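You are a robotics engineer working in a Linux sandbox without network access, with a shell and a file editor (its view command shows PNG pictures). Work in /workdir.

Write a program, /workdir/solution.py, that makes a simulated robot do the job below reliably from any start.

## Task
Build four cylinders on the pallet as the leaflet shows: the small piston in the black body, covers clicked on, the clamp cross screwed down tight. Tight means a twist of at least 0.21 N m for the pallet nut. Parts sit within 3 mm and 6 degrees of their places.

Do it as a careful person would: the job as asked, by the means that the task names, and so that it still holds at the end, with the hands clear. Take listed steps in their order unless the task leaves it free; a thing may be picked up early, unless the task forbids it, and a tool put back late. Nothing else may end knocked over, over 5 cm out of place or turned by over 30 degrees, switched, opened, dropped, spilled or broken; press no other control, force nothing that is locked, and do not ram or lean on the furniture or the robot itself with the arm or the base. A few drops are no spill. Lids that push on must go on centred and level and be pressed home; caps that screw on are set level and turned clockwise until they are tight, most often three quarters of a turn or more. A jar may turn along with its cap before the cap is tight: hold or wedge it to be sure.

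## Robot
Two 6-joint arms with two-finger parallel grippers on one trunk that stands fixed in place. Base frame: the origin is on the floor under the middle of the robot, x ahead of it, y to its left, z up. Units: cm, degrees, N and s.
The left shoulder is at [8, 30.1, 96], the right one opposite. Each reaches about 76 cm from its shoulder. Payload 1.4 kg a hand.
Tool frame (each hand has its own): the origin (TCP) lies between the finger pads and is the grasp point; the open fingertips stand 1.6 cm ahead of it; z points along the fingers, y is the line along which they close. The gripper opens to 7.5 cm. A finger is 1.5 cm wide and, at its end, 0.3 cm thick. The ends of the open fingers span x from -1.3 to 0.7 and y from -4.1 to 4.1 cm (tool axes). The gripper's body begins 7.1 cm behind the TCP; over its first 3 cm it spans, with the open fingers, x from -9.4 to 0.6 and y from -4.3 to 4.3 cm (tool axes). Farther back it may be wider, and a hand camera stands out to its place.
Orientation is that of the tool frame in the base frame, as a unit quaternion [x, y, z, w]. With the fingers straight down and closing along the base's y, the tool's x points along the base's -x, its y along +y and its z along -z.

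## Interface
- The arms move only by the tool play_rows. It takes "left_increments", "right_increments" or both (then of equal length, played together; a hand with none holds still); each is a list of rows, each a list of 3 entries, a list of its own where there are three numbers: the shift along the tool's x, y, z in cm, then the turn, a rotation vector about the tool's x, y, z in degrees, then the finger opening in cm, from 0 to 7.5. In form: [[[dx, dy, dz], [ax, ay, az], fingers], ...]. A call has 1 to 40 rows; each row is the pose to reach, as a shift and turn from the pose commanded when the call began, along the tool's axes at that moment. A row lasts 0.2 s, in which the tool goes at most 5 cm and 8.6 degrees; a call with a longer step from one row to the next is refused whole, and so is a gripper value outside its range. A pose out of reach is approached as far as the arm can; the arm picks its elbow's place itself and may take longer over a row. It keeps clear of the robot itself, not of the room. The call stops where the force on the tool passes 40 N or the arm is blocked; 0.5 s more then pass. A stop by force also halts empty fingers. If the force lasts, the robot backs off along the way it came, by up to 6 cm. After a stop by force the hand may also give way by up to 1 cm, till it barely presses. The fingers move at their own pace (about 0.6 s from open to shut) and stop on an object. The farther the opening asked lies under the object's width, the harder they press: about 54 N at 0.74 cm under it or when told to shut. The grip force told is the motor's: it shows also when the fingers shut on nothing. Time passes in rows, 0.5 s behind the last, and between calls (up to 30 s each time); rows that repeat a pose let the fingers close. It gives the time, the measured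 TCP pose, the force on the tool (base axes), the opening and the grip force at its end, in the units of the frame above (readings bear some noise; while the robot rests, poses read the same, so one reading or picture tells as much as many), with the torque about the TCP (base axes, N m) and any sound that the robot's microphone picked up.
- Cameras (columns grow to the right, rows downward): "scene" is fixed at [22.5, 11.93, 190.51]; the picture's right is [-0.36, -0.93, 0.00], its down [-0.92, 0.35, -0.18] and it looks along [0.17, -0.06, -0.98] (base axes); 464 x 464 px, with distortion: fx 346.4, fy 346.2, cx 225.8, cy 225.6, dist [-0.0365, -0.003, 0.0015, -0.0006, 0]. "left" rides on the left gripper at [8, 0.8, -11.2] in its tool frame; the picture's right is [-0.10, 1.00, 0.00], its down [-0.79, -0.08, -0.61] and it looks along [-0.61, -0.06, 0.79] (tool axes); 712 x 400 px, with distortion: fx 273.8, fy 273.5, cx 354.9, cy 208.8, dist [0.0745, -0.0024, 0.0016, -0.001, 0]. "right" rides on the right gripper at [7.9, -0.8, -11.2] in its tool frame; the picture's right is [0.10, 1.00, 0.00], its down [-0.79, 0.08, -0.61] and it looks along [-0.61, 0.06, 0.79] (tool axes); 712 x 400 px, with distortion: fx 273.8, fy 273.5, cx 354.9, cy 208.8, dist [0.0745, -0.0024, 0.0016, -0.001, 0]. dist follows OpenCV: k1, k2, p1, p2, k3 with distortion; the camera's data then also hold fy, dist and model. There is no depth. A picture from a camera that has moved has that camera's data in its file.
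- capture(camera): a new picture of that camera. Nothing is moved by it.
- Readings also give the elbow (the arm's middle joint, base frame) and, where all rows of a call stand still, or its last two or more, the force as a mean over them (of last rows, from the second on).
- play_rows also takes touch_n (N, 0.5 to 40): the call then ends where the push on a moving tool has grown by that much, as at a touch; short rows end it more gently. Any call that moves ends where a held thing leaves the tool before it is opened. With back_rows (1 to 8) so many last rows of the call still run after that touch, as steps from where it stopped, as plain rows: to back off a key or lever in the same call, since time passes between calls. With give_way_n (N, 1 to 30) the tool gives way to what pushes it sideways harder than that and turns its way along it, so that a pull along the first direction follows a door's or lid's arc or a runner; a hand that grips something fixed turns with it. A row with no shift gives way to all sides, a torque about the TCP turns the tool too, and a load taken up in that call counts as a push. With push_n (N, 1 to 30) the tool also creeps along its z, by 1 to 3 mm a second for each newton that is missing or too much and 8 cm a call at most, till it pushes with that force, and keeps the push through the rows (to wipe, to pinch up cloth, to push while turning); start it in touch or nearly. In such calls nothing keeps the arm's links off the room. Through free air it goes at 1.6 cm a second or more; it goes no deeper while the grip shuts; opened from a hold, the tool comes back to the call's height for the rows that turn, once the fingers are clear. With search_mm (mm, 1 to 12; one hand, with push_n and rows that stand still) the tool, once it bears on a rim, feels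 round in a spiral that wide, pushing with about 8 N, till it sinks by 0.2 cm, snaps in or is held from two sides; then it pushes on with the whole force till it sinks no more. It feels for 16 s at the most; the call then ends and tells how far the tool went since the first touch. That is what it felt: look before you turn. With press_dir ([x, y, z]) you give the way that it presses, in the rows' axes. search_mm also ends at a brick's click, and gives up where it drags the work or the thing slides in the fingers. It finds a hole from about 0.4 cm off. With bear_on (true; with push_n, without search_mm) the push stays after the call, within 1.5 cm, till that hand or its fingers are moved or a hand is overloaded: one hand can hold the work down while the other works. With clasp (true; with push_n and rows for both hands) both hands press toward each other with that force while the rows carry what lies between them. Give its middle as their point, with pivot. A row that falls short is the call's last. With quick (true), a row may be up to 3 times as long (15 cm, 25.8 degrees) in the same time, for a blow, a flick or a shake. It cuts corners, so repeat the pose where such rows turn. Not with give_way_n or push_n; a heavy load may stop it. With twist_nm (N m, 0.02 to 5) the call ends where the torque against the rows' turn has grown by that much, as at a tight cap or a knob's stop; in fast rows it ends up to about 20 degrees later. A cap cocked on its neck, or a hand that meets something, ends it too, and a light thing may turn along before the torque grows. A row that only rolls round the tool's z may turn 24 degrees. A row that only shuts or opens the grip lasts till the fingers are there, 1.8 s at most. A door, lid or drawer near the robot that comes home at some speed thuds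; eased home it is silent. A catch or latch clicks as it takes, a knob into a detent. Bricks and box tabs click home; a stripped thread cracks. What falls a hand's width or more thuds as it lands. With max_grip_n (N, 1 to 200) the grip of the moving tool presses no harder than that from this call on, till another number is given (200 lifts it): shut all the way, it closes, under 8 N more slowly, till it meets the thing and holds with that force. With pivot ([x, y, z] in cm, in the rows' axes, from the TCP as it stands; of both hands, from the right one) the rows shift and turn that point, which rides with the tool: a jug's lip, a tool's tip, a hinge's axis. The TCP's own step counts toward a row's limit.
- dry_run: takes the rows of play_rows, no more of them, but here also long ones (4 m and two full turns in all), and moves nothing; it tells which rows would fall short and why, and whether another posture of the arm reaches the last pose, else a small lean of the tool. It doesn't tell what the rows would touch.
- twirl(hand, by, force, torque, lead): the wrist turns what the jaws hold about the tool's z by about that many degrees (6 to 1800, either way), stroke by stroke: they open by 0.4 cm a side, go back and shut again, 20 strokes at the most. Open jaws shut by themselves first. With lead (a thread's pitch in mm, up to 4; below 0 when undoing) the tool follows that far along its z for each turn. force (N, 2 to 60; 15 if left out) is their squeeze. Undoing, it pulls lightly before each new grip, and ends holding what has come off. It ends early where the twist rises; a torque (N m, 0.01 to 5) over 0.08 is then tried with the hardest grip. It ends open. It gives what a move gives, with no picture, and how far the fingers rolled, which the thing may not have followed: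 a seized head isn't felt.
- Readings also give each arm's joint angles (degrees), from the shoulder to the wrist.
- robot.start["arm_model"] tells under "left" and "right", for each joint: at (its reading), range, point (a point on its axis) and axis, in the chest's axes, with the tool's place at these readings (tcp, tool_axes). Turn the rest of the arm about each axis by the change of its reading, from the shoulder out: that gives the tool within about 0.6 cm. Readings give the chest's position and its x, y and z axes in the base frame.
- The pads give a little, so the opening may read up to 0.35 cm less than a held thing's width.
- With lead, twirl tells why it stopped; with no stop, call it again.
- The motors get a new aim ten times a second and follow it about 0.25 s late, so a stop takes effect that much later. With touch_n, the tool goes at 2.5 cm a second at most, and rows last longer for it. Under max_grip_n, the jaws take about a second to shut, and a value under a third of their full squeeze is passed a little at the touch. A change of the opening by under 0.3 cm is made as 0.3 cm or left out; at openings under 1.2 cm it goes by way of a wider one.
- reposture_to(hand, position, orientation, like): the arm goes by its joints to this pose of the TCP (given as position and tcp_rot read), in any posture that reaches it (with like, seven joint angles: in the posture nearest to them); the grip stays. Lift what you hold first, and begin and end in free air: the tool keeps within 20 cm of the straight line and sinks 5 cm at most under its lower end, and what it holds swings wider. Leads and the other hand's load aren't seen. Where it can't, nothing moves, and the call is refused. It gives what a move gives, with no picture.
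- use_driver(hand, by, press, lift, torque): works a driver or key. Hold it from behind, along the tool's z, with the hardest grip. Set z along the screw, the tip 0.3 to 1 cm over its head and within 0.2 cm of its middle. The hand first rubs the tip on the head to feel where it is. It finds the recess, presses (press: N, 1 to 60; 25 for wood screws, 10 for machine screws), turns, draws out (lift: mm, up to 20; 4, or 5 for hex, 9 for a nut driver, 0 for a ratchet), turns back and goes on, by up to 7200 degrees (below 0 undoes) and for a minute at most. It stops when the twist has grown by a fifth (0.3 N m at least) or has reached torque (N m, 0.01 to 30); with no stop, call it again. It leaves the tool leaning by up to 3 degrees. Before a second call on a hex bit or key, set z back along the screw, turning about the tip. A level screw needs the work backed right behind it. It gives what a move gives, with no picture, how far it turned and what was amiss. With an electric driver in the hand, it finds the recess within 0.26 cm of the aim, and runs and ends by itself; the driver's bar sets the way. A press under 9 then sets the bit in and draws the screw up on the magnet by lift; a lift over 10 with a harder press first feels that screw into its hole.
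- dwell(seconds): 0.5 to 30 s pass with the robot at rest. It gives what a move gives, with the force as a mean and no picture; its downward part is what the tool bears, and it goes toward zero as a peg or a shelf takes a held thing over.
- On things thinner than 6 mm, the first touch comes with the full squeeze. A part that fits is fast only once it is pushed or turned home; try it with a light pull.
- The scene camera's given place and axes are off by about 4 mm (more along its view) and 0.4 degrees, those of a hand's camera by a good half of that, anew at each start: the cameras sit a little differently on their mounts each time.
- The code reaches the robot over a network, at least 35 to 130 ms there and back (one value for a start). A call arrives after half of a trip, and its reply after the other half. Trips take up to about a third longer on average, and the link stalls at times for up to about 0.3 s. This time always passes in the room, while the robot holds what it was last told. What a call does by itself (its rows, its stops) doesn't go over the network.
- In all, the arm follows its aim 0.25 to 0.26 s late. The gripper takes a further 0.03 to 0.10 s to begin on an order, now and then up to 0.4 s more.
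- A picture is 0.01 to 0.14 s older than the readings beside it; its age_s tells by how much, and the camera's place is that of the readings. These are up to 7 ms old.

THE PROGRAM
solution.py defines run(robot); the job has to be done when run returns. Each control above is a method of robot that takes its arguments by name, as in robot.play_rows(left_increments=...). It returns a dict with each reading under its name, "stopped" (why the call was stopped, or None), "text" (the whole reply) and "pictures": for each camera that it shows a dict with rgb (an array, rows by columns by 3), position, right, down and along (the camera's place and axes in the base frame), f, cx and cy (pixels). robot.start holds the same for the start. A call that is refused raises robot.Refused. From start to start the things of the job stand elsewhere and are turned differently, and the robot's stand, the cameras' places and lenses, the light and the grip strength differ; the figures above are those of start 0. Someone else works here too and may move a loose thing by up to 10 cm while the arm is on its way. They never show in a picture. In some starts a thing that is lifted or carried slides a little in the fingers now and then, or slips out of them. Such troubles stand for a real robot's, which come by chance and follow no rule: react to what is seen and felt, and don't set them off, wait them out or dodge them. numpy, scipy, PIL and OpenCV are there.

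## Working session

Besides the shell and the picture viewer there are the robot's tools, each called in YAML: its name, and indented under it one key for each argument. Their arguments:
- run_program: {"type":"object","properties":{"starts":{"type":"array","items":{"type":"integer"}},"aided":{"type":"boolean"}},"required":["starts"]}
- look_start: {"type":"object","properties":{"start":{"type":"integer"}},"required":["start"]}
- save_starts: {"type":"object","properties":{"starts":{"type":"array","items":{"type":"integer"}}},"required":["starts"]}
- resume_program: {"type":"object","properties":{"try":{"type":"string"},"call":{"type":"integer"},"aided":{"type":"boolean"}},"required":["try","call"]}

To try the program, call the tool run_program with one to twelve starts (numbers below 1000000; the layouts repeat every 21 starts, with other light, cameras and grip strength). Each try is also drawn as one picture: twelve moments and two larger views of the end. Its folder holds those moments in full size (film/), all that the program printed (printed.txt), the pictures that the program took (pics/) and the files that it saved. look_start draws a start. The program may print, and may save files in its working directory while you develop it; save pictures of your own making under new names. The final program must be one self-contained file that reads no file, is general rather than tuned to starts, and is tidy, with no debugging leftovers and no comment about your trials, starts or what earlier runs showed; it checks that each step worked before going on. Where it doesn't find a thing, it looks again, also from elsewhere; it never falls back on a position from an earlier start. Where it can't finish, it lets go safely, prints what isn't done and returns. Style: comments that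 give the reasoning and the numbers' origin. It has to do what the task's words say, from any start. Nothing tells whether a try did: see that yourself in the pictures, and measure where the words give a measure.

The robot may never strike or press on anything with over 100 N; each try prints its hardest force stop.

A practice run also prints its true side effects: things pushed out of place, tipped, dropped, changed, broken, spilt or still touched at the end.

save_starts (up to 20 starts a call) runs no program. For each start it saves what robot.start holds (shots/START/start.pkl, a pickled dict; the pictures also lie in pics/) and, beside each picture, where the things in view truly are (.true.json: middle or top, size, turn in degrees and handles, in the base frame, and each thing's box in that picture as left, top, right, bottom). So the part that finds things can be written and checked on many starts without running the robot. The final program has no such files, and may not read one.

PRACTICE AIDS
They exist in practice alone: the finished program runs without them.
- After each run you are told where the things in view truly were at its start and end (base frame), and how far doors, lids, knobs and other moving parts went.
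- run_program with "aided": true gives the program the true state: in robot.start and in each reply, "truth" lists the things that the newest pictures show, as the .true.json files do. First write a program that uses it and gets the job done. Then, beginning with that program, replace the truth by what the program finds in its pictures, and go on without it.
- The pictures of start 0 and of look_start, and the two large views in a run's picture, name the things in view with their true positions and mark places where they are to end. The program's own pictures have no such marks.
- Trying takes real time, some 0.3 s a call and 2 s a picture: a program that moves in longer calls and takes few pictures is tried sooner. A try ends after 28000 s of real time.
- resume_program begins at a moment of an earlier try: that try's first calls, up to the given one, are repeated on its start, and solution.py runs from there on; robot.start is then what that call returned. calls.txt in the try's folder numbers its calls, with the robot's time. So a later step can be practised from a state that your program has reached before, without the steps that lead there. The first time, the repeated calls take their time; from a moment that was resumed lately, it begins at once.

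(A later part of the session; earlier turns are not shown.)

```bash
cd /workdir && cat src/s55_find.py src/s65_room.py
```

```text
# ---------------------------------------------------------------- finding parts in a picture


# The black body's wall shows a quarter of the wood's brightness, and the silver one's three quarters.  The pallet's
# low rings blur with its white, and show 0.45 and 0.9.
BLACK_WALL, BLACK_RING = 0.45, 0.66


def widened(pixels, size):
    return cv2.dilate(pixels.astype(np.uint8), np.ones((size, size))) > 0


def colour_maps(picture):
    """For each colour name, the pixels that may be of it.  Ratios between the channels hardly change in a shadow."""
    r, g, b = np.moveaxis(cv2.GaussianBlur(picture.rgb, (0, 0), 0.5) + 4, -1, 0)
    warm, yellow, bright = np.log(r / g), np.log(g / b), (r + g + b) / (COLOUR[WOOD].sum() + 12)
    wood = (abs(warm - 0.205) < 0.1) & (abs(yellow - 0.36) < 0.13) & (bright > 0.45) & (bright < 1.45)
    plain = (abs(warm - 0.03) < 0.17) & (abs(yellow) < 0.24)
    colourless = (abs(warm - 0.08) < 0.26) & (abs(yellow - 0.05) < 0.3)
    red = (warm > 0.6) & (yellow < 0.2)
    black = (bright < 0.56) & (yellow < 0.33) & (warm > -0.25)
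    brass = (yellow > 0.52) & (warm > 0.18) & (warm < 0.7)
    maps = {"wood": wood, "white": plain & (bright > 0.85), "grey": plain & (bright > 0.3),
            "dark grey": (abs(warm + 0.04) < 0.2) & (abs(yellow + 0.06) < 0.25) & (bright > 0.25) & (bright < 1.15),
            "red": red, "orange": (warm > 0.55) & (yellow > 0.1), "blue": (warm < -0.22) & (yellow < -0.25),
            "yellow": (yellow > 0.7) & (warm < 0.5), "black": black, "brass": brass,
            "colourless": colourless, "coal": colourless & (bright < BLACK_WALL + 0.05),
            "mirror": (bright > BLACK_WALL) & (abs(warm - 0.12) < 0.2) & (abs(yellow - 0.2) < 0.3)}
    maps.update({"not " + name: ~pixels for name, pixels in maps.items()})
    maps["steel"] = ~wood & ~brass & (abs(warm - 0.12) < 0.32)
    maps["metal"] = maps["steel"] | maps["mirror"]
    # A piston's head has a red seal round it, and lying brass has a pale highlight.
    maps["black or seal"] = black | (yellow < 0.25) & (warm > 0.3)
    maps["brass or seal"] = ((yellow > 0.5) | (yellow > 0.25) & (warm > 0.36)) & (warm < 0.65)
    maps["near red"] = widened(red, 9)
    return maps


class Search:
    """Tries each kind of part at all places of the bench top that one picture shows."""

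    def __init__(self, picture, eye, solids):
        self.picture, self.eye, self.to_camera = picture, eye, inv(eye)
        self.maps = colour_maps(picture)
        # How far away the known things and the fingers are, at every third pixel.
        u, v = np.meshgrid(np.arange(1, picture.width + 1, 3), np.arange(1, picture.height + 1, 3))
        self.rays = picture.rays(np.c_[u.ravel(), v.ravel()])
        self.known, self.margin = np.full(u.shape, 1e4, np.float32), 1.5
        self.explain(solids)

    def explain(self, solids):
        depth = cast(solids, self.rays)[0].reshape(self.known.shape).astype(np.float32)
        self.known = np.minimum(self.known, cv2.erode(depth, np.ones((3, 3))))

    def test(self, places, points, colour):
        """For points of a part at each place (x, y, yaw): how many can be seen, and how many of those have the colour."""
        c, s = np.cos(places[:, 2:]), np.sin(places[:, 2:])
        spots = np.stack([places[:, :1] + c * points[:, 0] - s * points[:, 1], places[:, 1:2] + s * points[:, 0] + c * points[:, 1],
                          TABLE_Z + points[:, 2] + 0 * c], -1)
        spots = carry(self.to_camera, spots)
        pixels = self.picture.project(spots)
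        seen = self.picture.inside(pixels, 1) & (spots[..., 2] > 3)
        u, v = np.moveaxis(np.rint(pixels * seen[..., None]).astype(int), -1, 0)
        seen &= self.known[v // 3, u // 3] > spots[..., 2] + self.margin
        return seen.sum(1), (seen & self.maps[colour][v, u]).sum(1)

    def grid(self, kind, middle, reach):
        """Places within reach of middle at which the kind is worth trying, each with the yaw toward the camera."""
        gap = np.clip(0.25 * kind.radius, 0.22, 0.5 if kind is CROSS else 0.9)
        x, y = [a.ravel() for a in np.meshgrid(*[np.arange(m - reach, m + reach, gap) for m in middle])]
        # Beyond 50 cm a spring is under 9 pixels wide, and within 18 degrees of level all things hide each other.
        away = np.hypot(x - self.eye[0, 3], y - self.eye[1, 3])
        near = (away < min(50 if kind.radius < 2.1 else 60, 3.1 * (self.eye[2, 3] - TABLE_Z))) & (np.hypot(x - middle[0], y - middle[1]) < reach)
        return np.c_[x, y, np.arctan2(self.eye[1, 3] - y, self.eye[0, 3] - x)][near]

    def places(self, kind):
        """Likely poses of the kind standing on the bench, the best first, with their scores."""
        places = self.grid(kind, (52, 5), 62)
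        colour, points = kind.probes[0]
        if kind.period:
            hub = np.r_[ring(0.9, 1.0, 4)] if kind is CROSS else ring(4.0, 0.9, 8)
            seen, right = self.test(places, hub, colour)
            places = places[(right >= 0.45 * seen) & (right >= 3)]
            yaws = np.radians(np.arange(0, min(kind.period, 180), 7.5))
            places = np.c_[np.repeat(places[:, :2], len(yaws), 0), np.tile(yaws, len(places))]
        else:
            places = places[self.test(places, points[[0, len(points) // 2]], colour)[1] > 0]
        score = np.ones(len(places))
        for colour, points in kind.probes + [("wood", kind.around)]:
            seen, right = self.test(places, points, colour)
            share = right / np.maximum(seen, 1)
            keep = (share >= (0.75 if colour == "wood" and not kind.period else 0.65)) & (seen >= 0.5 * len(points))
            places, score = places[keep], (score * share * (seen / len(points)) ** 0.2)[keep]
        found = []
        while len(places) and len(found) < kind.count + 2:
            best = places[score.argmax()]
            close = norm(places[:, :2] - best[:2], axis=1) < 1.5 * kind.radius
            # All places that do about as well surround the true one.
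            top = close & (score > 0.93 * score.max())
            found.append((upright(*places[top, :2].mean(0), TABLE_Z, np.degrees(best[2])), score.max()))
            places, score = places[~close], score[~close]
        return found

    def wood_at(self, spots, height=0.0):
        """Which of these places (x, y) show bare wood, or wood behind them if they lie higher."""
        return self.test(np.c_[spots, np.zeros(len(spots))], UP[None] * height, "wood")[1] > 0


def coils(picture, at, solids):
    """A spring is as long as it is wide, so only its turns tell which way it lies; they show from within 22 cm.  For this
    pose in the camera's frame: how much the grey changes across where they should run, and how much along."""
    facing = np.degrees(np.arctan2(*inv(at)[1::-1, 3]))
    own = np.concatenate([ring(0.7, z, 7, facing + side - 40, facing + side + 40) for z in np.linspace(0.25, 1.3, 12) for side in (0, 180)])
    points = carry(at, own)
    pixels = picture.project(points)[:, None]
    along = unit(picture.project(carry(at, own + 0.01 * np.cross(UP, own)))[:, None] - pixels)
    seen = picture.inside(pixels[:, 0]) & (cast(solids, points / points[:, 2:])[0] > points[:, 2])
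    return np.array([seen @ abs(picture.sample(picture.rgb, pixels + way / 2) - picture.sample(picture.rgb, pixels - way / 2)).sum((1, 2))
                     for way in (along[..., ::-1] * [1, -1], along)]) + 1


class LooseSearch(Search):
    """One picture, made ready for the search for a part that may have fallen: it tells where it shows something new."""

    def __init__(self, picture, eye, room, hand, kind):
        super().__init__(picture, eye, [])
        self.room, self.hand = room, hand
        depth, stuff, _, which = cast(room + hand, self.rays)
        # Such a part may touch the known things.
        self.known, self.margin = depth.reshape(self.known.shape), -0.4
        # New is what differs from the usual colour of the surface that should show there: by 12 % in hue or 30 % in light.
        # Metal may show any light.
        small = cv2.resize(picture.rgb, self.known.shape[::-1], interpolation=cv2.INTER_AREA)
        colour, surfaces = np.log(small.reshape(-1, 3) + 4), which * len(COLOUR) + stuff
        for surface in np.unique(surfaces):
            own = surfaces == surface
            colour[own] -= np.log(COLOUR[WOOD] + 4) if stuff[own][0] == WOOD else np.median(colour[own], 0)
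        new = (abs(np.diff(colour)).max(1) > 0.12) | (abs(colour.mean(1)) > 0.3) & ~np.isin(stuff, METALS)
        new = cv2.resize(np.uint8(new & (stuff != FINGER)).reshape(self.known.shape), (picture.width, picture.height), interpolation=cv2.INTER_NEAREST)
        new = cv2.morphologyEx(new, cv2.MORPH_OPEN, np.ones((5, 5)))
        self.maps.update({"new": new > 0, "near new": widened(new, 15)})
        if kind is SMALL_PISTON:
            # Lying brass is as bright as the wood in one place and as dark as its shadow in the next, so it is painted flat.
            self.picture = copy.copy(picture)
            self.picture.expose(np.where((self.maps["brass or seal"] & (new > 0))[..., None], 0.7 * COLOUR[BRASS], picture.raw * picture.gain))

    def coils(self, at):
        return coils(self.picture, self.to_camera @ at, self.room + self.hand)

    def fit(self, kind, at, doubt, reaches, search=0):
        """A fit of the part alone.  The known things have told the camera's place to 0.05 cm and 0.08 degrees."""
        doubt = block_diag(np.diag(np.repeat([0.05, 0.08], 3) ** 2), doubt)
        return Fit(self.picture, [(kind.shape, self.to_camera @ at)], doubt, self.room, self.hand, reaches, search)


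def loose_poses(searches, kind, grid, columns):
    """Tries a part in all the ways that it can lie at the places of the grid, on the bench or on top of the columns (x, y,
    top, radius).  Returns the poses that best suit the colours of all pictures, the best first."""
    found = []
    core = np.concatenate([points for _, points in kind.core])
    for floor in (0, 1.0, 1.8, 2.6, 5.0, 5.9):
        under = columns[abs(columns[:, 2] - TABLE_Z - floor) < 0.45]
        borne = grid[(norm(grid[:, None, :2] - under[:, :2], axis=-1) < under[:, 3] + 0.5 * kind.radius).any(1) | (floor == 0)]
        # A round part leans any way by its yaw alone.
        for lean, way in itertools.product(kind.leans if len(borne) else (), (0, 90, 180, 270)):
            if way and not (lean and kind.period):
                continue
            rest = pose(axes=turn(turn(UP * way)[:, 1] * lean)) @ pose(-UP * core[:, 2].mean())
            lift = UP * (floor - kind.lowest(rest))
            rest, places = moved(rest, lift), borne[sum(search.test(borne, lift[None], "near new")[1] for search in searches) > 0]
            yaws = np.arange(0, kind.period, 7.5) if kind.period else np.arange(0, 360 if lean % 180 else 1, 15)
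            places = np.c_[np.repeat(places[:, :2], len(yaws), 0), np.tile(np.radians(yaws), len(places))]
            score = np.ones(len(places))
            for colour, points, least in [(*group, 0.6) for group in kind.core] + [("new", core, 0.3)]:
                seen, right = np.sum([search.test(places, carry(rest, points), colour) for search in searches], 0)
                keep = (right >= least * seen) & (seen >= 0.5 * len(points))
                places, score = places[keep], (score * right / np.maximum(seen, 1) * (seen / len(points)) ** 0.2)[keep]
            for _ in range(8):
                if len(places):
                    best = places[score.argmax()]
                    away = norm(places[:, :2] - best[:2], axis=1)
                    close = (away < 0.7 * kind.radius) & (abs(wrap(np.degrees(places[:, 2] - best[2]))) < 25)
                    top = close & (places[:, 2] == best[2]) & (score > 0.97 * score.max())
                    found.append((score.max(), upright(*places[top, :2].mean(0), TABLE_Z, np.degrees(best[2])) @ rest))
                    # Other places get their turn too.
                    places, score = places[~close], (score * np.where(away < 3, 0.9, 1))[~close]
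    return [at for _, at in sorted(found, key=lambda one: -one[0])]


class LooseFit:
    """One pose of a part, fitted to several pictures in turn.  It tells the share of the outline that is found, the
    outline's length, and how many more of the inner edges are found than the quarter that the grain feigns."""

    def __init__(self, searches, kind, at, spread=(0.7, 10.0)):
        doubt, self.share, self.count, self.inner = np.diag(np.repeat(spread, 3) ** 2), 0, 0, 0
        for reaches, search in itertools.product([(13, 8, 5, 3) if kind.period else (6, 4, 3), (2,)], searches):
            pixels = search.picture.focal[0] * np.sqrt(np.trace(doubt[:3, :3])) / norm((at - search.eye)[:3, 3])
            fit = search.fit(kind, at, doubt, reaches, int(min(pixels, 16)) if pixels > 5 else 0)
            if fit.counts[0] >= 6 and fit.shares[0] < 0.35:
                return
            at, doubt = at @ step_pose(fit.state[6:]), fit.doubt[6:, 6:] + np.diag(np.repeat([0.03, 0.5], 3) ** 2)
        self.at, found = at, 0
        for search in searches:
            fit = search.fit(kind, at, np.diag(np.repeat([0.02, 0.3], 3) ** 2), (2,))
            if fit.edges:
                outline = fit.edges.weight * fit.edges.change
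                found, self.count = found + outline @ fit.found, self.count + outline.sum()
                self.inner += (fit.found - 0.25) @ ~fit.edges.change
        self.share = found / max(self.count, 1)


# ---------------------------------------------------------------- room for the hand

# The robot's beam, on which both arms stand: its front face and its top, with the room that dry_run asks for.
BEAM_X, BEAM_TOP = 17.4, 86.0
# The point of the pads that a part's axis runs through; for any tilt that axis leaves the pads by their lowest corner.
PAD = np.array([0.1, 0.0, 0.7])
FINGER_CORNER, FAR_CORNER = np.array([FINGER_NEAR, 0.0, 1.4]), np.array([FINGER_LEVELS[0][1], 0.0, 1.4])


def hand_points(opening, mount):
    """Points on the hand's skin (tool frame), each with the room that it needs under it."""
    points = []
    levels = np.array(FINGER_LEVELS)[::-1]
    for z in np.r_[np.arange(1.4, -2, -0.6), np.arange(-2.6, -7.3, -0.9)]:
        far, inner, outer = [np.interp(z, levels[:, 0], levels[:, k]) for k in (1, 2, 3)]
        for x in np.linspace(FINGER_NEAR, far, int((FINGER_NEAR - far) / 1.1) + 2):
            points += [(x, side * (opening / 2 + y), z, 0.02 + 0.1 * (1.4 - z)) for side in (1, -1) for y in (inner, outer + 0.1)]
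    points += [(x, y, -6.2, 0.8) for x in (0.8, -3, -6, -9.4) for y in np.linspace(-4.4, 4.4, 9)]
    points += [(x - 4.4, y, z, 1.0) for z in (-10, -14, -18) for x, y, _ in ring(5.0, 0, 10)]
    camera = mount[:3, 3]
    points += [(*(share * camera + (1 - share) * np.array([0, 0, -11.0])), 1.5) for share in np.linspace(0.1, 0.9, 6)]
    # The camera's housing lies behind its lens; its size was felt by lowering it onto the bench.
    points += [(*spot, 0.5) for spot in carry(mount, list(itertools.product((-1.4, 0, 1.4), (-0.7, 1.2), (-2.3, -1.1, 0.2))))]
    return np.array(points)


def load_points(kind, hold):
    """The same for a part in the fingers.  It may hang askew by 4 degrees."""
    points = np.concatenate([ring(r, z, 8) + [x, y, 0] for x, y, r, top in kind.columns[::1 + len(kind.columns) // 40] for z in (0, top)])
    if kind is PALLET:
        points = np.r_[points[::7], frame_points(7.9, 6.2, 0)]
    return np.c_[carry(hold, points), 0.07 * norm(points[:, :2], axis=1)]


def columns_of(thing):
    """Upright cylinders (x, y, top, radius) that contain the thing.  A leaning column takes several."""
    x, y, radius, top = thing.kind.columns.T
    slant = np.sin(np.radians(lean_of(thing.at)))
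    return np.concatenate([np.c_[carry(thing.at, np.c_[x, y, share * top]) + np.outer(radius * slant, UP), radius]
                           for share in ((1,) if lean_of(thing.at) < 3 else (1, 0.67, 0.33, 0))])


class Room:
    """For each height, the level distance from every place to the nearest thing that rises above it."""

    CELL, CORNER, SIZE = 0.2, np.array([0.0, -75.0]), (480, 780)

    def __init__(self, columns):
        columns = np.array(columns)
        tops = np.ceil(columns[:, 2] * 5 - 0.3) / 5
        self.tops = np.r_[np.unique(tops), BEAM_TOP]
        free = np.ones(self.SIZE, np.uint8)
        free[:int(BEAM_X / self.CELL)] = 0
        self.distance = np.full((len(self.tops) + 1,) + self.SIZE, 30.0, np.float32)
        for k, top in list(enumerate(self.tops))[::-1]:
            for x, y, _, r in columns[tops == top]:
                middle = np.rint(([x, y] - self.CORNER) / self.CELL * 16).astype(int)[::-1]
                cv2.circle(free, tuple(middle.tolist()), int((r / self.CELL - 0.3) * 16), 0, -1, shift=4)
            self.distance[k] = cv2.distanceTransform(free, cv2.DIST_L2, 5) * self.CELL

    def clearance(self, poses, points, extra=0.0):
        """For each pose, the least level distance of the points to things that come within their room plus extra."""
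        spots = np.einsum("...ij,pj->...pi", poses[..., :3, :3], points[:, :3]) + poses[..., None, :3, 3]
        height = spots[..., 2] - points[:, 3] - extra
        i, j = np.moveaxis(np.rint((spots[..., :2] - self.CORNER) / self.CELL).astype(int).clip(0, np.array(self.SIZE) - 1), -1, 0)
        return (self.distance[np.searchsorted(self.tops, height), i, j] * (height > TABLE_Z)).min(-1)
```

```bash
cd /workdir && cat src/s60_world.py
```

```text
# ---------------------------------------------------------------- what is where


class Thing:
    def __init__(self, kind, at, slot):
        self.kind, self.at, self.slot = kind, at, slot
        # How often in a row it hasn't shown where it should, and how bright its walls have looked.
        self.placed, self.misses, self.shades = False, 0, []


class Eye:
    """A hand's camera: its mount as given and as found, and the errors of the arm that carries it."""

    def __init__(self, side, given_mount, slot):
        self.errors, self.slot = Errors(side), slot
        self.given_mount = self.mount = given_mount
        self.gain, self.opening = None, 7.5
        # The thing in the fingers, its width there, its pose in the tool frame, and that pose when it was taken or last slid.
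        self.load = self.girth = self.hold = self.taken = None

    def hold_doubt(self, spread):
        """A covariance for steps of the load in its own frame, from their spread at the pads: level along the pads, across
        them, and up.  Every part is gripped by a round wall, so it turns about its own axis as easily as between the pads."""
        tool = inv(self.taken)
        across = unit(tool[:3, 1] * [1, 1, 0])
        pads = pose(carry(tool, PAD), np.c_[np.cross(across, UP), across, UP])
        slopes = np.array([step_of(pads @ step_pose(0.01 * e) @ inv(pads)) * 100 for e in np.eye(6)]).T
        return slopes * np.square(spread) @ slopes.T + np.diag([0, 0, 0, 0, 0, spread[4] ** 2])


class View:
    """What one picture told: per thing its pose, the share of its edges that were found, and how many there were."""

    def __init__(self, picture, eye, read):
        self.picture, self.eye, self.read = picture, eye, read
        self.poses, self.shares, self.counts = {}, {}, {}

    def camera(self, values=None):
        return self.eye.errors.true(self.read, values) @ self.eye.mount

    def hand(self):
        eye = self.eye
        return hand_solids(inv(eye.mount), eye.opening) + ([(eye.load.kind.shape, inv(eye.mount) @ eye.hold)] if eye.load else [])

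    def shows(self, thing):
        return self.shares.get(thing, 0) >= least_share(thing.kind) and self.counts[thing] >= 4

    def astray(self, fixed):
        """Whether things are well in view, and yet none of them fits.  With fixed, only those count that can't have moved."""
        seen = [t for t, count in self.counts.items() if count > 30 and t is not self.eye.load
                and (t.placed and t.kind in (BASE, PALLET, CROSS) or not fixed)]
        return bool(seen) and not any(self.shows(t) for t in seen)


def least_share(kind):
    """The share of its edges that a thing shows where it truly is.  Bare metal shows fewer."""
    return 0.45 if kind in (SPRING, BODIES[SILVER], LARGE_PISTON, SMALL_PISTON) else 0.55


def convincing(kind, share, count):
    """Whether a fit is good enough to tell a part that wasn't known to be there."""
    return share >= least_share(kind) + 0.2 and count >= (6 if kind is SPRING else 12)


class World:
    """A Kalman filter over both arms' errors and the poses of all things, fed by the hands' pictures."""

    # What a single picture gets wrong about a thing however many edges it shows: cm and degrees.
    SCATTER = np.array([0.025, 0.025, 0.025, 0.15, 0.15, 0.15])
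    # How well a part's pose at the pads is known when it has been taken, and when it may have slid between them.
    FIRM, LOOSE = (0.06, 0.05, 0.06, 0.4, 0.8, 0.4), (0.15, 0.06, 0.4, 0.6, 4.0, 0.6)

    def __init__(self):
        self.doubt = np.diag(np.tile(Errors.SPREAD, 2) ** 2)
        self.eyes, self.things = [], []
        # For each kind, the places that a part of it has gone from; and the kinds of those that have only just fallen.
        self.gone, self.dropped = {}, []
        # The middles of 1 cm cells over all that the arms reach, and which of them have been seen as bare wood.
        self.cells = np.stack(np.meshgrid(np.arange(15.0, 90), np.arange(-70.0, 80), indexing="ij"), -1)
        self.bare = np.zeros(self.cells.shape[:2], bool)

    def add_eye(self, side, given_mount):
        self.eyes.append(Eye(side, given_mount, len(self.eyes) * len(Errors.SPREAD)))
        return self.eyes[-1]

    def add(self, kind, at):
        """A part that has been found.  It is a missing one, if it lies where that stood or there would be too many otherwise."""
        lost = sorted((t for t in self.all_of(kind) if t.misses), key=lambda t: norm(t.at[:2, 3] - at[:2, 3]))
        if lost and (norm(lost[0].at[:2, 3] - at[:2, 3]) < 2 * kind.radius or len(self.all_of(kind)) >= kind.count):
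            self.things.remove(lost[0])
        self.things.append(Thing(kind, at, len(self.doubt)))
        self.doubt = np.pad(self.doubt, (0, 6))
        return self.things[-1]

    def lay(self, thing, at, spread=(0.4, 0.4, 0.4, 5, 5, 5)):
        """The thing is now at this pose, give or take these shifts and turns along and about the base's axes."""
        own = slice(thing.slot, thing.slot + 6)
        self.doubt[own] = self.doubt[:, own] = 0
        self.doubt[own, own] = np.diag(spread) ** 2
        thing.at, thing.misses = at, 0

    def put(self, thing, at, spread):
        """The thing now stands upright here, give or take spread (cm)."""
        yaw_spread = min(np.degrees(spread / thing.kind.radius), 6.0) if thing.kind.period else 0.01
        self.lay(thing, upright(*at[:3, 3], yaw_of(at)), (spread, spread, 0, 0, 0, yaw_spread))

    def forget(self, thing):
        self.things.remove(thing)
        self.gone.setdefault(thing.kind, []).append(thing.at[:2, 3])

    def drop(self, thing):
        self.forget(thing)
        self.dropped.append(thing.kind)

    def unsettle(self, eye):
        """The hand may be far from where it is thought to be, in this posture."""
        local = np.arange(len(Errors.SPREAD))[Errors.LOCAL] + eye.slot
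        self.doubt[local, local] += np.repeat([0.6, 1.5], 3) ** 2

    def stir(self, thing, spread):
        """The thing has been touched, and may have moved by that much."""
        self.doubt[[thing.slot, thing.slot + 1], [thing.slot, thing.slot + 1]] += spread ** 2

    def scatter(self, thing):
        return self.SCATTER * (4 if thing.kind is SPRING else 1)

    def standing(self):
        return [t for t in self.things if all(t is not eye.load for eye in self.eyes)]

    def all_of(self, kind):
        return [t for t in self.things if t.kind is kind]

    def open_view(self, eye, data, reading):
        """The camera's place is reckoned from the tool's reading, since it is by that reading that the hand is steered."""
        view = View(Picture(data, eye.gain), eye, reading)
        eye.gain = view.picture.gain
        errors = eye.errors
        q = joints_for(errors.side, view.read)[0]
        kept = errors.fading(q)
        local = np.arange(len(Errors.SPREAD))[Errors.LOCAL] + eye.slot
        errors.values[Errors.LOCAL] *= kept
        errors.posture = q
        self.doubt[local] *= kept
        self.doubt[:, local] *= kept
        self.doubt[local, local] += (1 - kept ** 2) * Errors.SPREAD[Errors.LOCAL] ** 2
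        return view

    def in_view(self, view):
        to_camera = inv(view.camera())
        found = []
        for thing in self.standing():
            middle = carry(to_camera @ thing.at, UP * thing.kind.height / 2)
            corners = carry(to_camera @ thing.at, np.r_[ring(thing.kind.radius, 0, 6), [UP * thing.kind.height]])
            if norm(middle) < 55 and (view.picture.inside(view.picture.project(corners), 0) & (corners[:, 2] > 3)).any():
                found.append(thing)
        return found

    def background(self, view, without=()):
        to_camera = inv(view.camera())
        return ([(t.kind.shape, to_camera @ t.at) for t in self.in_view(view) if t not in without and not t.misses]
                + [(TABLE, to_camera @ pose(UP * TABLE_Z))])

    def fit(self, view, things, scatter):
        """Fits the things to the view.  Returns the fit, and its unknowns' slopes and covariance."""
        eye, camera = view.eye, view.camera()
        to_camera, values = inv(camera), eye.errors.values
        slopes = np.zeros((6 + 6 * len(things), len(self.doubt)))
        for k, e in enumerate(np.eye(len(values))):
            slopes[:6, eye.slot + k] = step_of(inv(view.camera(values + 0.01 * e)) @ camera) * 100
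        for i, thing in enumerate(things):
            slopes[6 + 6 * i:12 + 6 * i, thing.slot:thing.slot + 6] = block_diag(thing.at[:3, :3].T, thing.at[:3, :3].T)
        spread = [[0.02] * 3 + [0.04] * 3] + [scatter.get(t, self.scatter(t)) for t in things]
        doubt = slopes @ self.doubt @ slopes.T + np.diag(np.concatenate(spread) ** 2)
        solids = [(t.kind.shape, to_camera @ t.at) for t in things]
        # The first search along each edge reaches over two standard deviations of where the things show.
        shifts = [np.sqrt(np.trace(doubt[:3, :3]) + np.trace(doubt[6 + 6 * i:9 + 6 * i, 6 + 6 * i:9 + 6 * i])) / norm(at[:3, 3])
                  for i, (_, at) in enumerate(solids)]
        pixels = 1.2 * view.picture.focal[0] * (max(shifts, default=0) + np.radians(np.sqrt(np.trace(doubt[3:6, 3:6]))))
        reaches = [r for r in (13, 8, 5) if r < 1.6 * pixels] + [4, 2]
        fit = Fit(view.picture, solids, doubt, self.background(view, things), view.hand(), reaches, int(min(pixels, 40)) if pixels > 8 else 0)
        return fit, slopes, doubt

    def fit_load(self, view):
        """Finds where the part sits in the fingers.  Its place on the bench told its distance from the camera better
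        than its size does, so that is kept unless the picture shows that it has slid."""
        eye = view.eye
        loose, firm = eye.hold_doubt(self.LOOSE), eye.hold_doubt(self.FIRM)
        down = inv(view.camera())[:3, :3] @ -UP
        fit = None
        # A part slides the way its weight pulls it, by up to a centimetre at a time, and its axis stays midway between
        # the fingers.  Such a fit is believed only where it shows clearly more edges.
        slides = np.arange(0.45, 1.4 if eye.girth == eye.load.kind.width else 2.8, 0.45)
        for slide, reaches in [(0, (4, 2)), (0, (8, 5, 3, 2))] + [(slide, (5, 3, 2)) for slide in slides]:
            first = moved(inv(eye.mount) @ eye.taken, slide * down)
            other = Fit(view.picture, [(eye.load.kind.shape, first)], block_diag(1e-6 * np.eye(6), loose), self.background(view),
                        hand_solids(inv(eye.mount), eye.opening), reaches)
            centred = abs(carry(eye.mount @ other.poses[0], np.outer((0, 3), UP))[:, 1]).max() < 0.3
            if fit is None:
                fit, start, needed = other, eye.taken, other.shares[0] + 0.08
            elif centred and other.shares[0] > needed:
                fit, start, needed = other, eye.mount @ first, other.shares[0]
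            if needed > 0.95:
                break
        view.shares[eye.load], view.counts[eye.load], view.load_fit = fit.shares[0], fit.counts[0], fit
        if not view.shows(eye.load):
            return
        own = inv(fit.doubt[6:, 6:])
        noise = inv(own - 0.999 * inv(loose))
        seen = noise @ own @ fit.state[6:]
        noise += np.diag(self.scatter(eye.load) ** 2)
        surprise = seen @ np.linalg.solve(firm + noise, seen)
        slid = surprise > 16 or not np.allclose(start, eye.taken)
        doubt = loose if slid else firm
        eye.hold = start @ step_pose(doubt @ np.linalg.solve(doubt + noise, seen))
        note("    hold", "share %.2f/%d" % (fit.shares[0], fit.counts[0]), "surprise %.1f" % surprise, "loose", fit.state[6:], "used", step_of(inv(eye.taken) @ eye.hold))
        if slid:
            eye.taken = eye.hold

    def learn(self, view, scatter=None):
        """Fits all that the view should show, and takes what fits into the filter."""
        eye = view.eye
        if eye.load:
            self.fit_load(view)
        # A spring inside its body shows too little of itself.
        things = tried = [t for t in self.in_view(view) if not (t.placed and t.kind is SPRING)]
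        for _ in range(3):
            if not things:
                break
            fit, slopes, doubt = self.fit(view, things, scatter or {})
            for thing, share, count in zip(things, fit.shares, fit.counts):
                view.shares[thing], view.counts[thing] = share, count
            # A thing that doesn't fit has been moved, or is hidden by something unknown; it mustn't pull the rest.
            wrong = [t for t in things if view.counts[t] >= 4 and not view.shows(t)]
            if not wrong:
                self.update(view, things, fit, slopes, doubt)
                break
            things = [t for t in things if t not in wrong]
        for thing in tried:
            if view.counts[thing] >= 4:
                thing.misses = 0 if view.shows(thing) or thing.placed else thing.misses + 1
            if view.shows(thing) and not thing.placed:
                self.judge_shades(view, thing)

    def shade(self, view, at, radius, heights):
        """How bright an upright round wall looks against the wood: a list of one number, or of none if it is hidden."""
        camera = view.camera()
        facing = np.degrees(np.arctan2(*carry(inv(at), camera[:3, 3])[1::-1]))
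        points = carry(inv(camera) @ at, np.concatenate([ring(radius, z, 7, facing - 55, facing + 55) for z in heights]))
        pixels = view.picture.project(points)
        seen = view.picture.inside(pixels) & (cast(self.background(view) + view.hand(), points / points[:, 2:])[0] > points[:, 2] - 0.3)
        if seen.sum() < 6:
            return []
        return [np.median(view.picture.sample(view.picture.rgb, pixels[seen, None]).sum(-1)) / COLOUR[WOOD].sum()]

    def judge_shades(self, view, thing):
        """Black or silver: that tells two bodies apart, and the pallet's ends.  All views have a say."""
        if thing.kind in (BODIES[BLACK], BODIES[SILVER]):
            thing.shades += self.shade(view, thing.at, 1.98, (1.2, 2.4))
            if thing.shades:
                thing.kind = BODIES[BLACK if np.median(thing.shades) < BLACK_WALL else SILVER]
        elif thing.kind is PALLET:
            thing.shades += [(shade - BLACK_RING) * (1 if stuff == SILVER else -1) for spot, stuff in NESTS if stuff != RED
                             for shade in self.shade(view, thing.at @ pose((*spot, 0)), 2.45, (1.1, 1.3))]
            if sum(thing.shades) < 0:
                thing.at, thing.shades = thing.at @ upright(0, 0, 0, 180), [-shade for shade in thing.shades]

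    def judge_pins(self, view, base):
        """Only its pins tell the base plate's ends apart.  Returns how many more edges speak for its yaw than against."""
        at, doubt = inv(view.camera()) @ view.poses[base], np.diag(np.repeat([0.01, 0.01, 0.03, 0.1], 3) ** 2)
        room = self.background(view, [base]) + [(BARE_PLATE, at)]
        fits = [Fit(view.picture, [(PIN_PAIR, at @ upright(0, 0, 0, yaw))], doubt, room, view.hand(), (2, 2)) for yaw in (0, 180)]
        return (fits[0].shares[0] - fits[1].shares[0]) * min(fit.counts[0] for fit in fits)

    def update(self, view, things, fit, slopes, doubt):
        eye = view.eye
        gain = self.doubt @ slopes.T @ inv(doubt)
        self.doubt -= gain @ (doubt - fit.doubt) @ gain.T
        self.doubt = (self.doubt + self.doubt.T) / 2
        change = gain @ fit.state
        # The errors act on the camera's pose not quite linearly; a second step makes up for that.
        own = slice(eye.slot, eye.slot + len(Errors.SPREAD))
        camera = view.camera()
        left_over = slopes[:6] @ change - step_of(inv(view.camera(eye.errors.values + change[own])) @ camera)
        change[own] += Errors.SPREAD ** 2 * (slopes[:6, own].T @ np.linalg.solve(slopes[:6, own] * Errors.SPREAD ** 2 @ slopes[:6, own].T, left_over))
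        for other in self.eyes:
            other.errors.values += change[other.slot:other.slot + len(Errors.SPREAD)]
        for thing in self.things:
            step = change[thing.slot:thing.slot + 6]
            thing.at = pose(thing.at[:3, 3] + step[:3], turn(step[3:]) @ thing.at[:3, :3])
        camera = view.camera()
        for thing, at in zip(things, fit.poses):
            view.poses[thing] = camera @ at
        view.fit = fit

    def confirm(self, view, kind, at, without=()):
        """Fits one part by itself near a pose.  Returns the share of its edges found, their number and its pose."""
        camera = view.camera()
        to_camera = inv(camera)
        room = self.background(view, without)
        # While the arm's errors are little known, the bench top's height and slope in the picture are so too.
        own = slice(view.eye.slot, view.eye.slot + 6)
        loose = np.sqrt(np.diag(self.doubt)[own] / Errors.SPREAD[:6] ** 2)[3:5].max()
        doubt = np.diag(np.r_[[0.01] * 6, 0.5, 0.5, 0.05 + 1.5 * loose, [0.2 + 4 * loose] * 2, 5.0 if kind.period else 0.01] ** 2)
        tries = []
        for yaw in (0, 180) if kind.period == 360 else (0,):
            fit = Fit(view.picture, [(kind.shape, to_camera @ at @ upright(0, 0, 0, yaw))], doubt, room, view.hand(),
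                      reaches=(13, 8, 5, 3, 2) if kind.period else (4, 3, 2))
            tries.append((fit.shares[0], fit.counts[0], camera @ fit.poses[0]))
        return max(tries, key=lambda found: found[0])

    def discover(self, view, kinds):
        """Adds the standing parts of these kinds that the view shows and that aren't known yet, and drops those that are gone."""
        camera = view.camera()
        to_camera = inv(camera)
        search = Search(view.picture, camera, self.background(view)[:-1] + view.hand())
        for thing in [t for t in self.standing() if t.misses]:
            _, _, radius, top = thing.kind.columns[0]
            if all(search.wood_at(carry(thing.at, ring(0.6 * radius, 0, 6))[:, :2], height).all() for height in (0, top)):
                self.forget(thing)
        new = []
        for kind in kinds:
            for at, score in search.places(kind):
                if score < (0.85 if kind is SPRING else 0.6):
                    continue
                share, count, at = self.confirm(view, kind, at)
                if convincing(kind, share, count) and all(norm(t.at[:2, 3] - at[:2, 3]) > max(t.kind.width, kind.width) / 2 + 0.5
                                                          for t in self.standing() if not t.misses):
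                    new.append(self.add(kind, at))
                    self.put(new[-1], pose((*at[:2, 3], TABLE_Z), at[:3, :3]), 2.0 if kind is BASE else 0.4)
                    search.explain([(kind.shape, to_camera @ at)])
                    self.things = [t for t in self.things if not (t.misses and norm(t.at[:2, 3] - at[:2, 3]) < kind.width / 2 + 1)]
        near = norm(self.cells - camera[:2, 3], axis=-1) < 3.1 * (camera[2, 3] - TABLE_Z)
        self.bare[near] |= search.wood_at(self.cells[near])
        return new

    def loose_search(self, view, kind):
        return LooseSearch(view.picture, view.camera(), self.background(view), view.hand(), kind)

    def on_bench(self, places):
        """Those of the places where wood or the base plate has been seen, or that lie in a small gap between such."""
        base = self.all_of(BASE)[0]
        plate = (abs((self.cells - base.at[:2, 3]) @ base.at[:2, :2]) < [10, 7.2]).all(-1)
        bench = cv2.morphologyEx(np.pad(self.bare | plate, 9).astype(np.uint8), cv2.MORPH_CLOSE, np.ones((13, 13)))
        i, j = np.rint(places[:, :2] - self.cells[0, 0] + 9).astype(int).clip(0, np.array(bench.shape) - 1).T
        return places[bench[i, j] > 0]

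    def discover_fallen(self, searches, kind, middle, reach, also=(), checked=()):
        """The pose in which a part that may have fallen fits the pictures best, or None.  It is one of also, or within
        reach of middle and not at a place that has been checked."""
        grid = self.on_bench(searches[0].grid(kind, middle, reach))
        for place in checked:
            grid = grid[norm(grid[:, :2] - place, axis=1) > 3]
        columns = np.concatenate([columns_of(t) for t in self.standing() if t.placed])
        fits = [LooseFit(searches, kind, at) for at in loose_poses(searches, kind, grid, columns)[:60 + 15 * len(searches)]]
        fits += [LooseFit(searches, kind, at, (0.15, 1.5)) for at in also]
        fits = [fit for fit in fits if convincing(kind, fit.share, fit.count) and kind.lowest(fit.at) > TABLE_Z - 0.7]
        if not fits:
            return None
        best = max(fits, key=lambda fit: (fit.share - least_share(kind)) * fit.count + 0.15 * fit.inner)
        if kind in BODIES.values():
            # Turned end for end a body has the same outline; only its bore tells which way it lies.
            twin = LooseFit(searches, kind, best.at @ pose(UP * BODY_TOP, turn([180, 0, 0])), (0.03, 0.5))
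            best = max(best, twin, key=lambda fit: fit.inner if fit.count else -np.inf)
        note("    loose", len(fits), best.share, best.count, best.inner)
        if kind is SPRING and len(searches) > 1:
            ways = [np.eye(3)] + [turn(UP * yaw) @ turn([0, 90, 0]) for yaw in range(0, 180, 6)]
            poses = [pose(carry(best.at, UP * 0.75), axes) @ pose(-UP * 0.75) for axes in ways]
            ratios = [np.divide(*sum(search.coils(at) for search in searches)) for at in poses]
            note("    coils", ratios[0], max(ratios))
            return poses[np.argmax(ratios)] if max(ratios) > 1.4 else None
        return best.at
```

```bash
cd /workdir && cat src/s70_arm.py
```

```text
# ---------------------------------------------------------------- moving an arm


class Trouble(Exception):
    """A step didn't work out; the text says how."""


class Dropped(Trouble):
    """The part has left the fingers."""


class Hopeless(Trouble):
    """Trying again wouldn't help."""


OUT_OF_REACH = "out of reach"
# The joints' stiffness (N m per radian), from pressing the fingertips on the bench.
STIFFNESS = np.array([80.0, 80.0, 80.0, 10.0, 10.0, 10.0])
STEADY_PICTURES = 14


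def between(a, b, share):
    return pose(a[:3, 3] + share * (b - a)[:3, 3], a[:3, :3] @ turn(share * turn_of(inv(a) @ b)))


def rows_needed(a, b, length, angle=8.2):
    return int(max(1, np.ceil(norm((b - a)[:3, 3]) / length), np.ceil(norm(turn_of(inv(a) @ b)) / angle)))


def line(a, b, length, angle=8.2):
    count = rows_needed(a, b, length, angle)
    return [between(a, b, (k + 1) / count) for k in range(count)]


class Arm:
    """One arm.  Poses are true ones unless they are called readings; the aim is the reading last commanded."""

    def __init__(self, robot, world, name):
        self.robot, self.world, self.name, self.side = robot, world, name, 1 if name == "left" else -1
        self.take(robot.start)
        self.aim, self.opening, self.trim, self.halted = self.reading, 7.5, np.zeros(6), False
        self.snaps, self.checks = 0, STEADY_PICTURES
        self.eye = world.add_eye(self.side, inv(self.reading) @ Picture(robot.start["pictures"][name]).read)
        self.errors = self.eye.errors

    def take(self, reply):
        def read(what):
            return np.array(reply[f"{self.name}_{what}"], float)

        self.reading = pose(read("position"), Rotation.from_quat(read("tcp_rot")).as_matrix())
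        self.force, self.torque, self.width = read("contact_force"), read("wrist_torque"), float(read("gripper_width"))
        self.text = reply["text"]

    def tool(self):
        return self.errors.true(self.reading)

    def strain(self, poses):
        """For tool poses: the wrist's distance from the shoulder, and how far the joints are from their stops."""
        offsets, front, back = self.errors.parts(joints_for(self.side, self.reading)[0], self.errors.values)
        q, stretch = joints_for(self.side, inv(front) @ poses @ inv(back))
        q = q - offsets
        return stretch, np.minimum(q - JOINT_LOW, JOINT_HIGH - q).min(-1)

    def play(self, readings, opening=None, **options):
        """Commands one reading per row.  Returns why the arm stopped early, or None."""
        self.opening = self.opening if opening is None else float(np.clip(opening, 0, 7.5))
        readings = [within_ranges(self.side, at) for at in readings]
        # A row may be 5 cm and 8.6 degrees long.
        readings = [at for a, b in zip([self.aim] + readings[:-1], readings) for at in line(a, b, 4.9, 8.5)]
        for first in range(0, len(readings), 40):
            steps = [step_of(inv(self.aim) @ at) for at in readings[first:first + 40]]
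            rows = [[step[:3].tolist(), step[3:].tolist(), self.opening] for step in steps]
            try:
                reply = self.robot.play_rows(**{self.name + "_increments": rows}, **options)
            except self.robot.Refused as refusal:
                raise Trouble(f"a move was refused: {refusal}")
            self.take(reply)
            self.aim, self.eye.opening = readings[first + len(rows) - 1], self.width
            self.snaps += bool(re.search("heard.*(snap|click)", self.text))
            # A row that falls short ends the call too.
            stopped = reply["stopped"] or (OUT_OF_REACH if OUT_OF_REACH in self.text else None)
            if stopped:
                self.aim, self.trim, self.halted = self.reading, np.zeros(6), True
            if self.eye.load and self.opening == 0 and self.width < self.eye.girth - 0.6:
                raise Dropped(f"the {self.eye.load.kind.name} left the fingers")
            if stopped:
                return stopped
        return None

    def grip(self, opening, **options):
        self.play([self.aim], opening, **options)

    def trimmed(self, reading):
        return pose(reading[:3, 3] + self.trim[:3], turn(self.trim[3:]) @ reading[:3, :3])

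    def go(self, at, length=1.0, learn=1.0, opening=None, **options):
        """A straight, short move.  Friction holds each joint some 0.3 degrees off its command; what that leaves over
        (or the share of it in learn) is added to the next commands."""
        reading = self.errors.read(at)
        stopped = self.play(line(self.aim, self.trimmed(reading), length, 6.0), opening, **options)
        if not stopped:
            self.learn(reading, learn)
        return stopped

    def learn(self, reading, share):
        left_over = turn_of(reading @ inv(self.reading))
        self.trim[:3] = np.clip(self.trim[:3] + share * (reading - self.reading)[:3, 3], -1.6, 1.6)
        self.trim[3:] = np.clip(self.trim[3:] + 0.7 * share * left_over * (abs(left_over) > 0.3), -2.5, 2.5)

    def settle(self, at, level, height, tries=4, length=0.6):
        """Goes there, and again till the tool is within level of the place and within height of its height."""
        for _ in range(tries):
            miss = (self.tool() - at)[:3, 3]
            if norm(miss[:2]) < level and abs(miss[2]) < height and norm(turn_of(inv(at) @ self.tool())) < 0.8:
                break
            if self.go(at, length):
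                raise Trouble(f"the {self.name} hand met something")

    def straining(self, reading, force):
        """The command that makes the soft joints push with this force (N, base axes) while the tool is held at a reading."""
        q = joints_for(self.side, reading)[0]
        slopes = [(tool_for(self.side, q + 0.1 * e) - tool_for(self.side, q))[:3, 3] / 100 / np.radians(0.1) for e in np.eye(6)]
        return tool_for(self.side, q + np.degrees(np.array(slopes) @ force / STIFFNESS))

    def pushing(self, at, force):
        return self.trimmed(self.straining(self.errors.read(at), force))

    def wiggle(self, at):
        """Presses down with 3 N and circles twice with up to 0.8 N, which frees the joints from their friction and lets
        a part find its chamfer.  A command that merely lies lower would push outward nearly as hard as down."""
        sizes = np.r_[np.linspace(0.2, 0.8, 6), [0.8] * 8, 0.5, 0.2]
        return self.play([self.pushing(at, turn(UP * 360 / 7 * k)[:, 0] * size - UP * min(3, 1 + k)) for k, size in enumerate(sizes)])

    def rise(self, by):
        """Straight up.  A stop leaves the robot's own command known to a centimetre only; in free air the tool shows it."""
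        self.go(self.within_reach(moved(self.tool(), UP * by)), 0.9, learn=0)
        if self.halted:
            self.aim, self.halted = self.reading, False

    def within_reach(self, at, stretch=51.1):
        """The pose, drawn toward the shoulder if need be."""
        while self.strain(at)[0] > stretch:
            at = moved(at, 0.1 * unit((root_of(self.side) - at[:3, 3]) * [1, 1, 0]))
        return at

    def travel(self, goal, room, opening=None):
        """A long move through free air.  Where a row falls short, the rest of the way is planned anew."""
        heavy = bool(self.eye.load) and self.eye.load.kind is PALLET
        for _ in range(3):
            rows = self.route(goal, room, opening)
            stopped = self.play([self.straining(at, UP * PALLET_WEIGHT) for at in rows] if heavy else rows, opening)
            if stopped != OUT_OF_REACH:
                break
        if stopped:
            raise Trouble(f"the {self.name} hand was stopped on its way: {stopped}")
        if self.halted:
            self.aim, self.halted = self.reading, False
        self.trim = np.r_[(self.aim - self.reading)[:3, 3], turn_of(self.aim @ inv(self.reading)) * heavy]

    def route(self, goal, room, opening):
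        """Straight up, across by the joints as low as the things allow, and straight down to the goal."""
        start = self.tool()
        points = hand_points(max(self.width, opening or 0), self.eye.mount)
        if self.eye.load:
            points = np.r_[points, load_points(self.eye.load.kind, self.eye.hold)]
        # A part may have been moved unseen, so nothing passes lower than the tallest of them (4.6 cm) and 1 cm more.
        lowest = max(max(min(at[2, 3], 88.0), at[2, 3] + TABLE_Z + 5.6 - carry(at, points[:, :3])[:, 2].min()) for at in (start, goal))
        for height in np.arange(lowest, 104, 1.0):
            ends = [self.within_reach(moved(at, UP * max(0, height - at[2, 3]))) for at in (start, goal)]
            q0, q1 = [joints_for(self.side, self.errors.read(at))[0] for at in ends]
            across = np.array([tool_for(self.side, q0 + share * (q1 - q0)) for share in np.linspace(0, 1, 31)])
            true = np.array([self.errors.true(across[0]) @ inv(across[0]), self.errors.true(across[-1]) @ inv(across[-1])])
            path = [between(*true, share) @ at for share, at in zip(np.linspace(0, 1, 31), across)]
            # On the move the tool strays from its command by up to a centimetre.
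            if room.clearance(np.array(path), points, 1.2).min() > 1.5:
                break
        else:
            raise Trouble("there is no free way for the hand")
        # The first and the last row are short, to start and end gently.
        pace = np.cumsum([0] + [max(norm((b - a)[:3, 3]) / (3.6 if self.eye.load else 4.5), norm(turn_of(inv(a) @ b)) / 7.8)
                                for a, b in zip(across[:-1], across[1:])])
        marks = np.r_[0.4, np.linspace(0.4, pace[-1] - 0.4, int(pace[-1] + 0.2) + 1)[1:], pace[-1]] if pace[-1] > 1 else pace[-1:]
        last = self.errors.read(goal)
        up = line(self.aim, across[0], 2.0) if ends[0][2, 3] > start[2, 3] + 0.3 else []
        over = [tool_for(self.side, q0 + share * (q1 - q0)) for share in np.interp(marks, pace, np.linspace(0, 1, 31))]
        down = line(across[-1], last, 1.6) if ends[1][2, 3] > goal[2, 3] + 0.05 else []
        rows = up + over + down
        return rows + rows[-1:]

    def capture(self):
        return self.robot.capture(camera=self.name)["pictures"][self.name]

    def picture(self):
        """A picture and its reading.  After a move the wrist may tremble for a second, which throws a picture off by degrees
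        though the readings hardly show it.  So each is checked against a second one, till enough in a row have been steady."""
        data = self.capture()
        for _ in range(5 if self.checks > 0 else 0):
            before, data = data, self.capture()
            note("    drift", drift(before, data))
            if drift(before, data) < 1.0:
                break
            self.checks = STEADY_PICTURES
            self.play([self.aim] * 2)
            data = self.capture()
        self.checks -= 1
        return data, self.reading

    def look(self, scatter=None):
        """A picture, taken into what is known.  One that doesn't fit is taken again; if the fixed things still don't show
        where they should, the arm's errors are greater than was thought."""
        for attempt in range(3):
            view = self.world.open_view(self.eye, *self.picture())
            self.world.learn(view, scatter)
            if not view.astray(fixed=attempt > 0) or attempt == 2:
                return view
            self.checks = max(self.checks, 2)
            self.play([self.aim] * 2)
            if attempt:
                self.world.unsettle(self.eye)
```

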